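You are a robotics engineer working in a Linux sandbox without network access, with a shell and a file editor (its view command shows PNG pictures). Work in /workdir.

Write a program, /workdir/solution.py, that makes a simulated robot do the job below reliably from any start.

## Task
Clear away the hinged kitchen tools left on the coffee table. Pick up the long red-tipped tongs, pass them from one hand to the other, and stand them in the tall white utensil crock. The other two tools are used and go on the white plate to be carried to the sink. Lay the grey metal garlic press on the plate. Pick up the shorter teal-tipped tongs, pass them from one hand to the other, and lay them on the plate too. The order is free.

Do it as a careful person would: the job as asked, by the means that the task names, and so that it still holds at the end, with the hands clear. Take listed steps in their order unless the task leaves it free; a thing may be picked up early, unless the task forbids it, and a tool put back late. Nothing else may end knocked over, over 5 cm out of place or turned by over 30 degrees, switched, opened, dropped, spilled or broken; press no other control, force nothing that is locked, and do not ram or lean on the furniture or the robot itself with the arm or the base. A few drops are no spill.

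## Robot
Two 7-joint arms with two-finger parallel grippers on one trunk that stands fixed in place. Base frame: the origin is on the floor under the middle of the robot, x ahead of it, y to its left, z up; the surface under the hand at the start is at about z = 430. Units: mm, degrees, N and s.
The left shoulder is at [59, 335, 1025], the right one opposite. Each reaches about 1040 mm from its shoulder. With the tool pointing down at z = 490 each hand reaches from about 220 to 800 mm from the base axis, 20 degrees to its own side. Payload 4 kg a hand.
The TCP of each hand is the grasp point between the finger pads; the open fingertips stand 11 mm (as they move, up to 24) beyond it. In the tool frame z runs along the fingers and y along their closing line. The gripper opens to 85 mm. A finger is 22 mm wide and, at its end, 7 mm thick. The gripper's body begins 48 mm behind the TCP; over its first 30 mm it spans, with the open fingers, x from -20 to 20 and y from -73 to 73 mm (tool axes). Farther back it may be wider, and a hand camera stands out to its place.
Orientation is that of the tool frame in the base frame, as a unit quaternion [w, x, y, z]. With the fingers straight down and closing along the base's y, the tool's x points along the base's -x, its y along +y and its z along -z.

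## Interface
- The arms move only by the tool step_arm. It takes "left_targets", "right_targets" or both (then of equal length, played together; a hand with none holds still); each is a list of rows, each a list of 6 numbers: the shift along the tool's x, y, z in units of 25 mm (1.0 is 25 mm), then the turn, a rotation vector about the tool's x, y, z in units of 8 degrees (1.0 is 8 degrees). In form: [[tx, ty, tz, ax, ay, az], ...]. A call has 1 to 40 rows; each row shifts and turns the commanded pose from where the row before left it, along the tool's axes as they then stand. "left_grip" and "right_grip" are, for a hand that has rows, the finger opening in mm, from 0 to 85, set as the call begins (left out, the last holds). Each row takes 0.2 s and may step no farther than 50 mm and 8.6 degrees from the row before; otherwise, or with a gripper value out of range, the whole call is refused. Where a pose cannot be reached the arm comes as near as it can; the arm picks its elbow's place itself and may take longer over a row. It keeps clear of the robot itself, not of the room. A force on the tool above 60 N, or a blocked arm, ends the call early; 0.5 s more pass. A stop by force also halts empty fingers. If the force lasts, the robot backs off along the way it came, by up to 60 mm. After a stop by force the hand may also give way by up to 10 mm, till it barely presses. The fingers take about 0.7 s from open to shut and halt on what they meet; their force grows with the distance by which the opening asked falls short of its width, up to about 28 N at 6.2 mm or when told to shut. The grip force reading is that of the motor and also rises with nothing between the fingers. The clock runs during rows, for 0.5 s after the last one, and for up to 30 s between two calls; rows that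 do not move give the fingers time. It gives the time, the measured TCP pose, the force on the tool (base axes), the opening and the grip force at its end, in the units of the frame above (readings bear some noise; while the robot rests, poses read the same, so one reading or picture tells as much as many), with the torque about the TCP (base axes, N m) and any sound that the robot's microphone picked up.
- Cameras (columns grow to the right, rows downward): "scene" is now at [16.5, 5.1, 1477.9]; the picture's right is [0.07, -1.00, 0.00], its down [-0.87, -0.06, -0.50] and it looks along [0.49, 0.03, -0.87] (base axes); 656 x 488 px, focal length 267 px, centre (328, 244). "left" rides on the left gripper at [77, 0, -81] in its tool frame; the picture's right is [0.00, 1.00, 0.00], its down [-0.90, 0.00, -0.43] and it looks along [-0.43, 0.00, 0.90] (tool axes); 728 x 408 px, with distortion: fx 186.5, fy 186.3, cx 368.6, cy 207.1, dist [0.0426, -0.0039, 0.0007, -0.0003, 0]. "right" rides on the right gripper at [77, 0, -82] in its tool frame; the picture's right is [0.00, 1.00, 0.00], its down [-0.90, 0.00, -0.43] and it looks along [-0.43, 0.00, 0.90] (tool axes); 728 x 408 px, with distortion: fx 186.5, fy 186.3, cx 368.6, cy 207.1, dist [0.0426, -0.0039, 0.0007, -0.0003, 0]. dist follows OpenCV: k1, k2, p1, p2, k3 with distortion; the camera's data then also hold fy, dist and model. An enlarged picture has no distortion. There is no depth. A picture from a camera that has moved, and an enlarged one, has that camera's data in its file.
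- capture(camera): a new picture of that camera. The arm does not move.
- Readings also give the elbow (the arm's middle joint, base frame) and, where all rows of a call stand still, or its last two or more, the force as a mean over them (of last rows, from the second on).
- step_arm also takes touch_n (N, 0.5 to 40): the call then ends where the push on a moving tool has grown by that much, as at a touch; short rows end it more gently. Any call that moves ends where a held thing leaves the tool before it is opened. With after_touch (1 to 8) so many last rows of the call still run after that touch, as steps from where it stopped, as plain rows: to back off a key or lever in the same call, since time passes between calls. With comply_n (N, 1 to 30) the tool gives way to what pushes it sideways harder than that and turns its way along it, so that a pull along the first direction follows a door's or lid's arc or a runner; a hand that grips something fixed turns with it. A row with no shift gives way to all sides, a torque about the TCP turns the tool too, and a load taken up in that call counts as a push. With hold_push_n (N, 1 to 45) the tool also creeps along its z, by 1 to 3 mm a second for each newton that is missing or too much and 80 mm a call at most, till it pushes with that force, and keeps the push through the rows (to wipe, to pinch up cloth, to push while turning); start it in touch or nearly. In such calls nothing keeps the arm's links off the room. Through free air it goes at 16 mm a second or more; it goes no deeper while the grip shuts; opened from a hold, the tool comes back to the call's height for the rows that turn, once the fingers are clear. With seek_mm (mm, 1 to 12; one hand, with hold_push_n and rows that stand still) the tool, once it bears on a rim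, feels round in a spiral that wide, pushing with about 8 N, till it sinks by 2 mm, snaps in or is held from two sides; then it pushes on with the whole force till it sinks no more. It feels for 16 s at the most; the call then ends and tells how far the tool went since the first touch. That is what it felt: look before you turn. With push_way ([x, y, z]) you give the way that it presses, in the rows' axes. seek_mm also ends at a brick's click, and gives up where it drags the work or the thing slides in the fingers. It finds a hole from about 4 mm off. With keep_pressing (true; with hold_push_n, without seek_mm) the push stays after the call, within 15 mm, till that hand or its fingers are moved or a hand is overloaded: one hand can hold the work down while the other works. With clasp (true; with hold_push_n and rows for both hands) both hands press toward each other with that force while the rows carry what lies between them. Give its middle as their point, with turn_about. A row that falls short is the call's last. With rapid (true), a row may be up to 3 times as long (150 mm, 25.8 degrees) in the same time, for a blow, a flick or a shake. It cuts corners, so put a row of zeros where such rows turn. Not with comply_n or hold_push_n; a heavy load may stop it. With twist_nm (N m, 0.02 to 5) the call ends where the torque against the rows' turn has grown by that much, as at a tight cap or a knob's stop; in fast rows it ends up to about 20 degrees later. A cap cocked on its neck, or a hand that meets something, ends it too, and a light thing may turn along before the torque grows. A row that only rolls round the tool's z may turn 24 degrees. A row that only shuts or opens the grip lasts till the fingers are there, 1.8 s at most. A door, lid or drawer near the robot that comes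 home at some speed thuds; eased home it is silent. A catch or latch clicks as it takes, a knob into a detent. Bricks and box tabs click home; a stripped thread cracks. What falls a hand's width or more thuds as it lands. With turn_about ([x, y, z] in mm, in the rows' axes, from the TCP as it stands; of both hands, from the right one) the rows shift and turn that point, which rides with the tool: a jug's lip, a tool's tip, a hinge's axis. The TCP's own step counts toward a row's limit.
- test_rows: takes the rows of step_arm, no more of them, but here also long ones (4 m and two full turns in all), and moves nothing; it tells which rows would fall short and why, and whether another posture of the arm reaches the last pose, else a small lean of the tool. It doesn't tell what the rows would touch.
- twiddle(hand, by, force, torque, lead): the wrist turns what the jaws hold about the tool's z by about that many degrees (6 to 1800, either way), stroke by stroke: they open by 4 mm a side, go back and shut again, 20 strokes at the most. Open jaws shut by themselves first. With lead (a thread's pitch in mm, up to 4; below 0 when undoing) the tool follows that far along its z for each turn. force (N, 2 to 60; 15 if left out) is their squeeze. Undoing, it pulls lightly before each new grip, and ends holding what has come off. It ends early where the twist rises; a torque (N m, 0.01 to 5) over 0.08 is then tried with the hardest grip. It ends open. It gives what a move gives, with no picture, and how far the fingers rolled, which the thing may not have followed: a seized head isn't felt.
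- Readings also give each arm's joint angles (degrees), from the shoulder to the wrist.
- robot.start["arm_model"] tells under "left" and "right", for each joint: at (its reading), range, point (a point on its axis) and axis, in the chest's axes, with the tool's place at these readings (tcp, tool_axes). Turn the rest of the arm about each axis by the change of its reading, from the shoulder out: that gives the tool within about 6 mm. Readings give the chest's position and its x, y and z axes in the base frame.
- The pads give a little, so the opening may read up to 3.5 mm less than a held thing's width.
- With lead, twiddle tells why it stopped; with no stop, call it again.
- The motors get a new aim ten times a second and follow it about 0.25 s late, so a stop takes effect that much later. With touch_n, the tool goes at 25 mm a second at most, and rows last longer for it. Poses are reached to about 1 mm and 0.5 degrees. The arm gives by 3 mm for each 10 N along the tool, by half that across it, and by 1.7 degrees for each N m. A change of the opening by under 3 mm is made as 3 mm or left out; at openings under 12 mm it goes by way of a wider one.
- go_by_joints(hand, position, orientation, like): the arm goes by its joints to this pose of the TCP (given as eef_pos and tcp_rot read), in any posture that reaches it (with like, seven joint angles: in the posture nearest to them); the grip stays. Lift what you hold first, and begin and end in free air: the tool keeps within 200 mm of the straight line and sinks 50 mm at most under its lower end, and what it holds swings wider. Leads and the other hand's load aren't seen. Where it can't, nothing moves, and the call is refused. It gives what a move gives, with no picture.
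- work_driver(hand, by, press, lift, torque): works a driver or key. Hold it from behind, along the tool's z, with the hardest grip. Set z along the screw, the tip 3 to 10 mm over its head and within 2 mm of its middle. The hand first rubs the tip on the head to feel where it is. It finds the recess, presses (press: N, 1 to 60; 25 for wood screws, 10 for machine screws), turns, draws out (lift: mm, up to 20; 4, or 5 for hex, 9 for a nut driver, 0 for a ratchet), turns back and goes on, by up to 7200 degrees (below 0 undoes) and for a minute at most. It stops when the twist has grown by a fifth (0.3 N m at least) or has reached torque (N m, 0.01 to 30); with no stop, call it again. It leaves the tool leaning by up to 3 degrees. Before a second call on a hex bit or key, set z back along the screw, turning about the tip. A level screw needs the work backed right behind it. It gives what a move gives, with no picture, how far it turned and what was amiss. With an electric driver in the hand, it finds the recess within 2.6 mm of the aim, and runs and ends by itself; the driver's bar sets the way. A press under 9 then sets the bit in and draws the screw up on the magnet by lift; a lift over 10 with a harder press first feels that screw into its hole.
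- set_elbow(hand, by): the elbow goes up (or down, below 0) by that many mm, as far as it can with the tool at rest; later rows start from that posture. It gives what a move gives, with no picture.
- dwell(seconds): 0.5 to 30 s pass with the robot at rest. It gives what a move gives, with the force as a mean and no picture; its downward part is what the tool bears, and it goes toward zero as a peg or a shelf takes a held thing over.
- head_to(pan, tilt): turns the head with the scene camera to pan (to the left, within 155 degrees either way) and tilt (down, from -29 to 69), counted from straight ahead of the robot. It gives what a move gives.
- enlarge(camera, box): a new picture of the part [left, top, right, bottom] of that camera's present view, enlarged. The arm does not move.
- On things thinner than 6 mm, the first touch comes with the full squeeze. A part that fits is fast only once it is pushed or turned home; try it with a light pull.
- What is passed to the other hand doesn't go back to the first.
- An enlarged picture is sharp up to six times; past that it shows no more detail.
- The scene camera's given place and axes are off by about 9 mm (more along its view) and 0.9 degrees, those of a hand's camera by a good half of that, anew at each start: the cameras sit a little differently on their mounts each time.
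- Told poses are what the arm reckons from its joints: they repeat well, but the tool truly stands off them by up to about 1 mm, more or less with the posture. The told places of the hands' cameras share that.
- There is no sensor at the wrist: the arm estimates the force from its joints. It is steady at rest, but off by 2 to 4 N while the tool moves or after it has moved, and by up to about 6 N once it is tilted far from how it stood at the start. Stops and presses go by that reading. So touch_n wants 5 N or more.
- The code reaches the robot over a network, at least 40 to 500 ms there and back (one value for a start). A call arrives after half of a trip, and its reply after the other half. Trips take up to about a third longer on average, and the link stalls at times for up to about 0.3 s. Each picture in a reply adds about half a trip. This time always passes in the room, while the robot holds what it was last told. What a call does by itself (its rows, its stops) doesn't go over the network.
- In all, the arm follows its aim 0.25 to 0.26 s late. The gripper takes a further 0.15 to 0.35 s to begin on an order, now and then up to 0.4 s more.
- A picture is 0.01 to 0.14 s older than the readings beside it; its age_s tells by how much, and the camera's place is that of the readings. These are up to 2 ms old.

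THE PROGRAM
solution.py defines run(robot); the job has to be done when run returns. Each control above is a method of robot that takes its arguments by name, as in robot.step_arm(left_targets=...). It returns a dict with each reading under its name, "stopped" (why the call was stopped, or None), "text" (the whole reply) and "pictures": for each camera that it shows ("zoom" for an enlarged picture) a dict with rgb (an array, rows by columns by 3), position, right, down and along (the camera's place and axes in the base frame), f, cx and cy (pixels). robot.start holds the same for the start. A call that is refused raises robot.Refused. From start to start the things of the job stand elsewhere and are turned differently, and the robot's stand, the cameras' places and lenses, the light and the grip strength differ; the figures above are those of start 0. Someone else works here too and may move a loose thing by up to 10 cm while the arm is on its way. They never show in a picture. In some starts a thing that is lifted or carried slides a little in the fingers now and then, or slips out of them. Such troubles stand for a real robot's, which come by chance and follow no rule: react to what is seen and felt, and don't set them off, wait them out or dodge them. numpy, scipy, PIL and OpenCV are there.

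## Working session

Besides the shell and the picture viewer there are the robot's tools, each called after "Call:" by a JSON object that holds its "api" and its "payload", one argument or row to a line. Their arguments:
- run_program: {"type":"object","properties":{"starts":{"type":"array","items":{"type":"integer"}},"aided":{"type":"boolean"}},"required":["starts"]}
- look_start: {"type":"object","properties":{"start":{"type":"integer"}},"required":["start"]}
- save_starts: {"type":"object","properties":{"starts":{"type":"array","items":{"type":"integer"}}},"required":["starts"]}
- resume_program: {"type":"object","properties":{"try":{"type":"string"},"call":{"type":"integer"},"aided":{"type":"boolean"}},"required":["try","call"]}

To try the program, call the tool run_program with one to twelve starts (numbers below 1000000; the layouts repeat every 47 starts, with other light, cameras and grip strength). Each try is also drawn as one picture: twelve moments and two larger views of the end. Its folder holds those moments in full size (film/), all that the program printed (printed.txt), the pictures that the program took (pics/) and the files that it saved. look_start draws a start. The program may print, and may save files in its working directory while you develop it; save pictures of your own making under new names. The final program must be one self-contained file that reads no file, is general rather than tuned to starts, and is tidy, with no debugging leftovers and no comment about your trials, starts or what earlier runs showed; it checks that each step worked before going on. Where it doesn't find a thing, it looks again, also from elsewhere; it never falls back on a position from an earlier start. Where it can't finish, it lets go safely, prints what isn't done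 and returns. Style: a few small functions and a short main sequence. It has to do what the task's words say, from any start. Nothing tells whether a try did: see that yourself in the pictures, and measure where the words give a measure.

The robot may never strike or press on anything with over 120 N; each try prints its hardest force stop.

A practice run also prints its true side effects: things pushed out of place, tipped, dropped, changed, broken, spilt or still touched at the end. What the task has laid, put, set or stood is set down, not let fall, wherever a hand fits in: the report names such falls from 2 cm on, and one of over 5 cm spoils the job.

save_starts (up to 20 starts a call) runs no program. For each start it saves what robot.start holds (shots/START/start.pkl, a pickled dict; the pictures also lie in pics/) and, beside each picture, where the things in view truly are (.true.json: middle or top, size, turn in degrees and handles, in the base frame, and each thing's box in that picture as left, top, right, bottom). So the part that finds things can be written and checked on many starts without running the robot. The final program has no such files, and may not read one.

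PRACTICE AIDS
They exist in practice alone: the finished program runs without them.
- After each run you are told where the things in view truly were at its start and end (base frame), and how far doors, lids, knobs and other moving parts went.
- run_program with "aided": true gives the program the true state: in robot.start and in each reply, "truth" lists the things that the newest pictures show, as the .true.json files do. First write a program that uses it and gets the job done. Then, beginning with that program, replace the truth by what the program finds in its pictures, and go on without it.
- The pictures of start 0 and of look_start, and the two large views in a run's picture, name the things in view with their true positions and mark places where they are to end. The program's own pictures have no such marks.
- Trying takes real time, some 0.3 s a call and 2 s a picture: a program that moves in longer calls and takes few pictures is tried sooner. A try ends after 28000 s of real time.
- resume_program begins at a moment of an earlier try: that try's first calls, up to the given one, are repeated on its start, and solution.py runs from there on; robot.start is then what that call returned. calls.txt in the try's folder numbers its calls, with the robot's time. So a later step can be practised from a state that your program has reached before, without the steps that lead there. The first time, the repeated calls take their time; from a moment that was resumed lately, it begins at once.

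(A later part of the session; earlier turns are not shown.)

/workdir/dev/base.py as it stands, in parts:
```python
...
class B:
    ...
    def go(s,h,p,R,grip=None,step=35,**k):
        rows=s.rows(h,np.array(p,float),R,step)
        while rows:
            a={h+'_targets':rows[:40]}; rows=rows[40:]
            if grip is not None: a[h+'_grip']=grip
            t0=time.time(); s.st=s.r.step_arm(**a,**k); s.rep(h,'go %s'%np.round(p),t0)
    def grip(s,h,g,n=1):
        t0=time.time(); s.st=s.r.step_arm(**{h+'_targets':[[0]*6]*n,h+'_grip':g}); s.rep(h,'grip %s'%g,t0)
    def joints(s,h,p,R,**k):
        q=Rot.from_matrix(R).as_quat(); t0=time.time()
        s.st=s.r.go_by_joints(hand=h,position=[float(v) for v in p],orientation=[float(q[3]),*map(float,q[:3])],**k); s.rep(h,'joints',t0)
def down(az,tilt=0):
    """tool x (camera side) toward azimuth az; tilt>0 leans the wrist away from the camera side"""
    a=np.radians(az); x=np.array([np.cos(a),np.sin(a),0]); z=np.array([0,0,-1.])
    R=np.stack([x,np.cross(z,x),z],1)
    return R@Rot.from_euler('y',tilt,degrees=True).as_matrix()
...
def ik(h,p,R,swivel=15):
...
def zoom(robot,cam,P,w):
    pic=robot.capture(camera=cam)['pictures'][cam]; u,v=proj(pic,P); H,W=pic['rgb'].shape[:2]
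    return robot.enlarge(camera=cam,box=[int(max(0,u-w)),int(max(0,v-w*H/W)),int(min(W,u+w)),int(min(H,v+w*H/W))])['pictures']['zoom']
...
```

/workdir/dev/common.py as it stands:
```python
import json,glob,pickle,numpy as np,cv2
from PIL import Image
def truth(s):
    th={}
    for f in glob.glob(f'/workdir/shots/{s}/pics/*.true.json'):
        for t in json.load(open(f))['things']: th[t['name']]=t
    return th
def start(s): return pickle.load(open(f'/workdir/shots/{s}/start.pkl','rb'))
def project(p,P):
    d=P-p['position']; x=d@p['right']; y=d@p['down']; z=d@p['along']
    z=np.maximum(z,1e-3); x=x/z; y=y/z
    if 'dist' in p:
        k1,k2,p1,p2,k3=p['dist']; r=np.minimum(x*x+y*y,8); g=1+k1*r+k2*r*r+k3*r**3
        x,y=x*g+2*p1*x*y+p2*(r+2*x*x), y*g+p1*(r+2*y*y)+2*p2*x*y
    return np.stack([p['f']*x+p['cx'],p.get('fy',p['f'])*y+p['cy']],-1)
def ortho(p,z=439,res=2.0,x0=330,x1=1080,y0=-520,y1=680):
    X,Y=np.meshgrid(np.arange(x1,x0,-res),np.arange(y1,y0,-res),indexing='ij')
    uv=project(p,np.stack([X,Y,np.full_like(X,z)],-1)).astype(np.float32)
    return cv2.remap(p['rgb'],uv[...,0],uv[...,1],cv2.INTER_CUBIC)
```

View /workdir/dev/m.png

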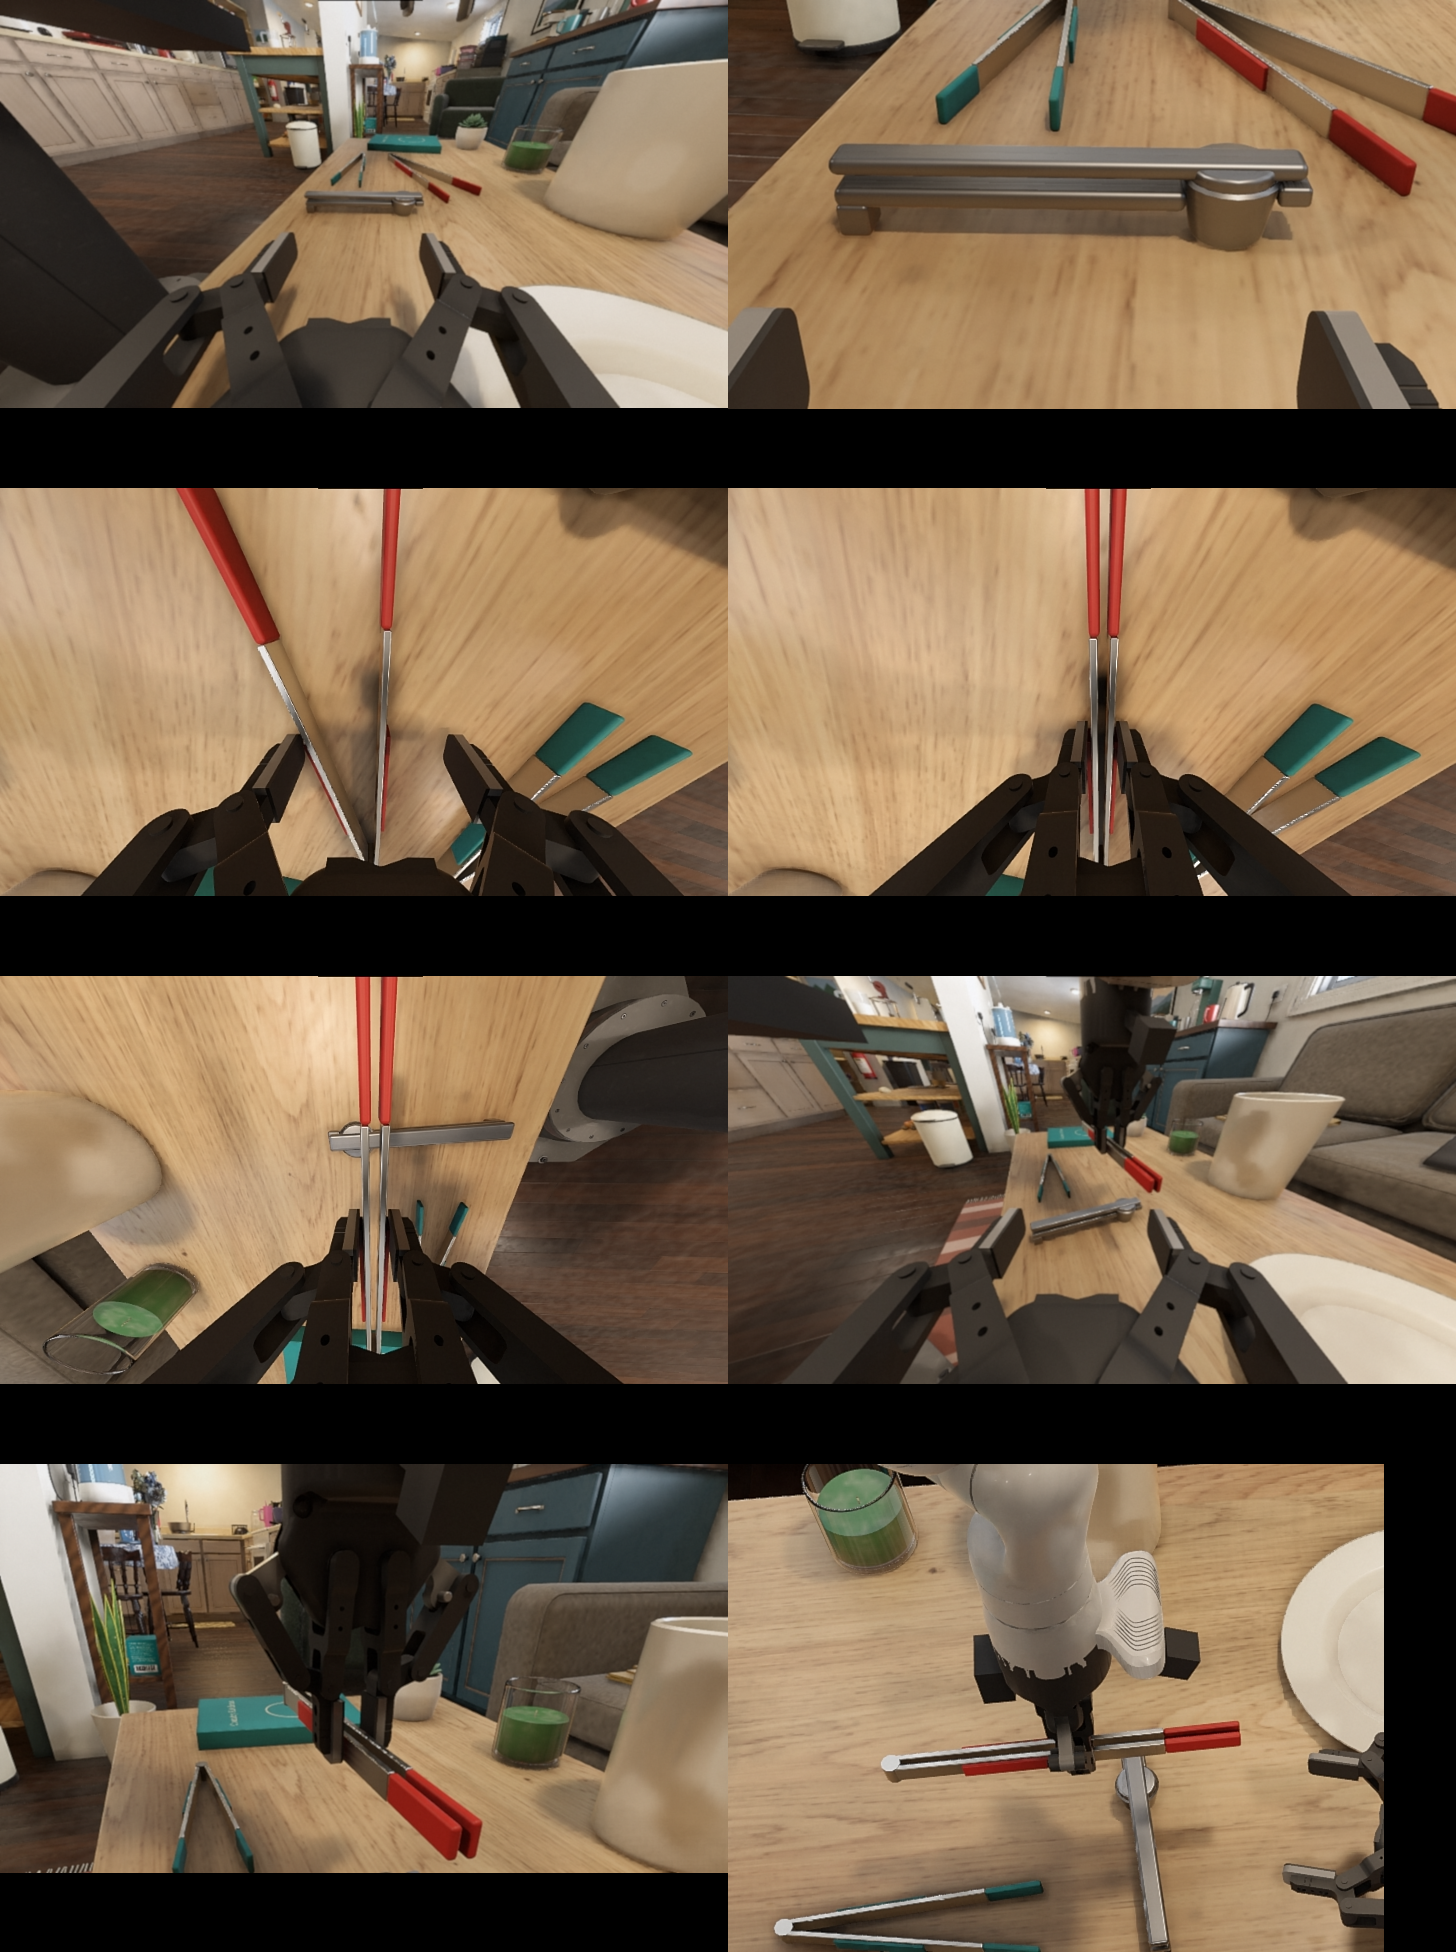

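```bash
cd /workdir; cat >> dev/common.py <<'E'
def loadpic(f):
    p=json.load(open(f+'.json'))
    p={k:(np.array(v) if isinstance(v,list) else v) for k,v in p.items()}
    p['rgb']=np.array(Image.open(f+'.png').convert('RGB')); return p
def plane(p,o,a,b,ra,rb,res,grid=20):
    A,Bb=np.meshgrid(np.arange(*ra,res),np.arange(*rb,res))
    uv=project(p,np.array(o)+A[...,None]*np.array(a)+Bb[...,None]*np.array(b)).astype(np.float32)
    im=cv2.remap(p['rgb'],uv[...,0],uv[...,1],cv2.INTER_CUBIC)
    if grid:
        for v in range(-400,400,grid):
            if ra[0]<v<ra[1]:
                x=int((v-ra[0])/res); im[::4,x]=(0,0,255); cv2.putText(im,str(v),(x-10,10),0,.35,(0,255,255),1)
            if rb[0]<v<rb[1]:
                y=int((v-rb[0])/res); im[y,::4]=(0,0,255); cv2.putText(im,str(v),(0,y),0,.35,(0,255,255),1)
    return im
def uvec(a): a=np.radians(a); return np.array([np.cos(a),np.sin(a),0])
E
python3 - <<'E'
import sys; sys.path.insert(0,'/workdir/dev')
from common import *
d='runs/005_start2/pics/'
a=plane(loadpic(d+'003_zoom'),[559,340,448],uvec(-61),uvec(-151),(-30,290),(-55,55),.25)
b=plane(loadpic(d+'004_zoom'),[482,344,448],uvec(267),uvec(177),(-30,290),(-45,45),.25)
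c=plane(loadpic(d+'002_left'),[518,60,460],uvec(184),uvec(94),(-160,160),(-30,30),.25)
e=plane(loadpic('runs/006_start2/pics/007_zoom'),[518,52,430],uvec(4),[0,0,-1],(-160,160),(-45,15),.25)
Image.fromarray(np.vstack([a,b,c,e])).save('dev/m.png')
E
cat dev/base.py > solution.py; cat >> solution.py <<'E'
def run(robot):
    import sys; sys.stdout=open('log.txt','w')
    b=B(robot)
    def J(h,p,R): 
        q=ik(h,p,R); print('like',q); b.joints(h,p,R,like=q)
    J('right',[450,-600,800],down(-30))
    robot.head_to(pan=0,tilt=45)
    P=np.array([560,-60,930.])
    z=np.array([0,-1,0.]); x=np.array([.707,0,.707]); R=np.stack([x,np.cross(z,x),z],1)
    J('left',P,R)
    zoom(robot,'scene',P-120*z,100)
    b.grip('left',19)
    zoom(robot,'scene',P-30*z,60)
    R=R@Rot.from_euler('z',90,degrees=True).as_matrix()
    b.go('left',P,R)
    zoom(robot,'scene',P-120*z,100)
    b.grip('left',85)
    zoom(robot,'scene',P-30*z,60)
    sys.stdout.flush()
E
```

```text
(no output)
```

View /workdir/dev/m.png

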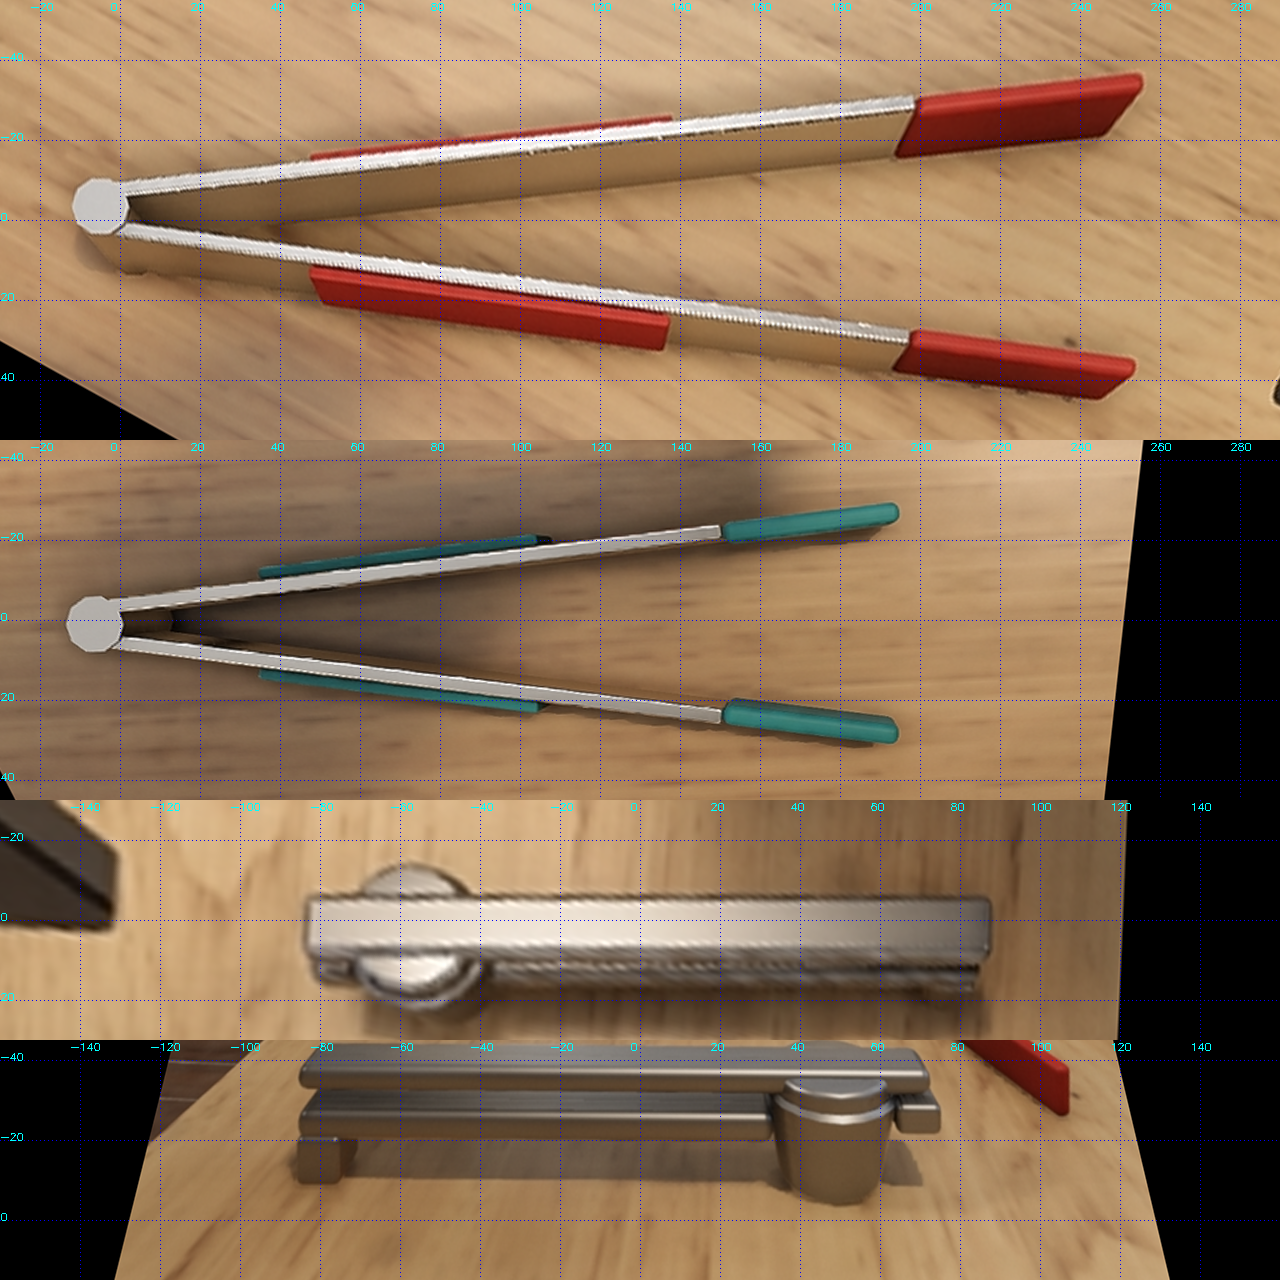

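Call:
{"api": "run_program", "payload": {
  "starts": [2]
}}

```text
start 2: the program ran to its end; ended at 32 s after 14 calls; force stops 0; side effects: none; picture: runs/007_start2/film.png
truly, at the start (base frame, mm): kitchen tongs middle [632.0, 237.0, 439.0], turned -151.0 degrees; utensil crock middle [859.0, 90.0, 515.0], turned 118.0 degrees; garlic press middle [518.0, 60.0, 442.0], turned 94.0 degrees; serving plate middle [693.0, -191.0, 442.0], turned 17.0 degrees; pastry tongs middle [489.0, 248.0, 439.0], turned 177.0 degrees
truly, at the end (base frame, mm): kitchen tongs middle [632.0, 237.0, 439.0], turned -151.0 degrees; utensil crock middle [859.0, 90.0, 515.0], turned 118.0 degrees; garlic press middle [518.0, 60.0, 442.0], turned 94.0 degrees; serving plate middle [693.0, -191.0, 442.0], turned 17.0 degrees; pastry tongs middle [489.0, 248.0, 439.0], turned 177.0 degrees
```

```bash
cd /workdir; grep -E "^(go|grip|joints)" runs/007_start2/log.txt | cut -c1-200; python3 - <<'E'
import sys; sys.path.insert(0,'/workdir/dev')
from common import *
fs=sorted(glob.glob('runs/007_start2/pics/*zoom.png'))
P=np.array([560,-60,930.]); z=np.array([0,-1,0.]); x=np.array([.707,0,.707])
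ims=[plane(loadpic(f[:-4]),P,z,-x,(-340,60),(-120,120),.55) for f in fs]
Image.fromarray(np.vstack([np.hstack(ims[:2]),np.hstack(ims[2:])])).save('dev/m.png')
E
```

```text
joints right t 8.5 pos [450.3, -599.8, 800.2] F [0.3, 1.8, 0.1] M [-0.15, -0.05, -0.15] gap 85.1 0.0 q [-48.3, 42.1, -21.1, 99.0, 20.9, 42.8, -13.1] stop None pics [] real 14.7
joints left t 23.4 pos [559.6, -60.2, 930.0] F [-3.1, -1.4, -4.9] M [-0.73, 0.1, 0.37] gap 85.1 0.1 q [-1.4, 65.0, -17.1, 91.8, -89.1, 73.5, 111.3] stop None pics [] real 22.9
grip 19 left t 25.5 pos [559.6, -60.2, 930.1] F [-3.1, -1.4, -5.0] M [-0.76, 0.09, 0.36] gap 18.8 0.0 q [-1.4, 65.0, -17.1, 91.8, -89.1, 73.5, 111.3] stop None pics [] real 2.9
go [560. -60. 930.] left t 29.8 pos [560.1, -59.8, 930.3] F [-5.4, -2.2, -3.9] M [-0.64, 0.15, 0.89] gap 18.8 0.0 q [-25.8, 90.5, -70.9, 91.0, -34.9, 30.6, 175.2] stop None pics [] real 6.4
grip 85 left t 31.9 pos [559.9, -59.8, 930.1] F [-5.1, -2.5, -4.4] M [-0.73, 0.18, 0.8] gap 85.1 0.1 q [-25.8, 90.4, -70.7, 91.1, -35.1, 30.6, 175.2] stop None pics [] real 2.5
```

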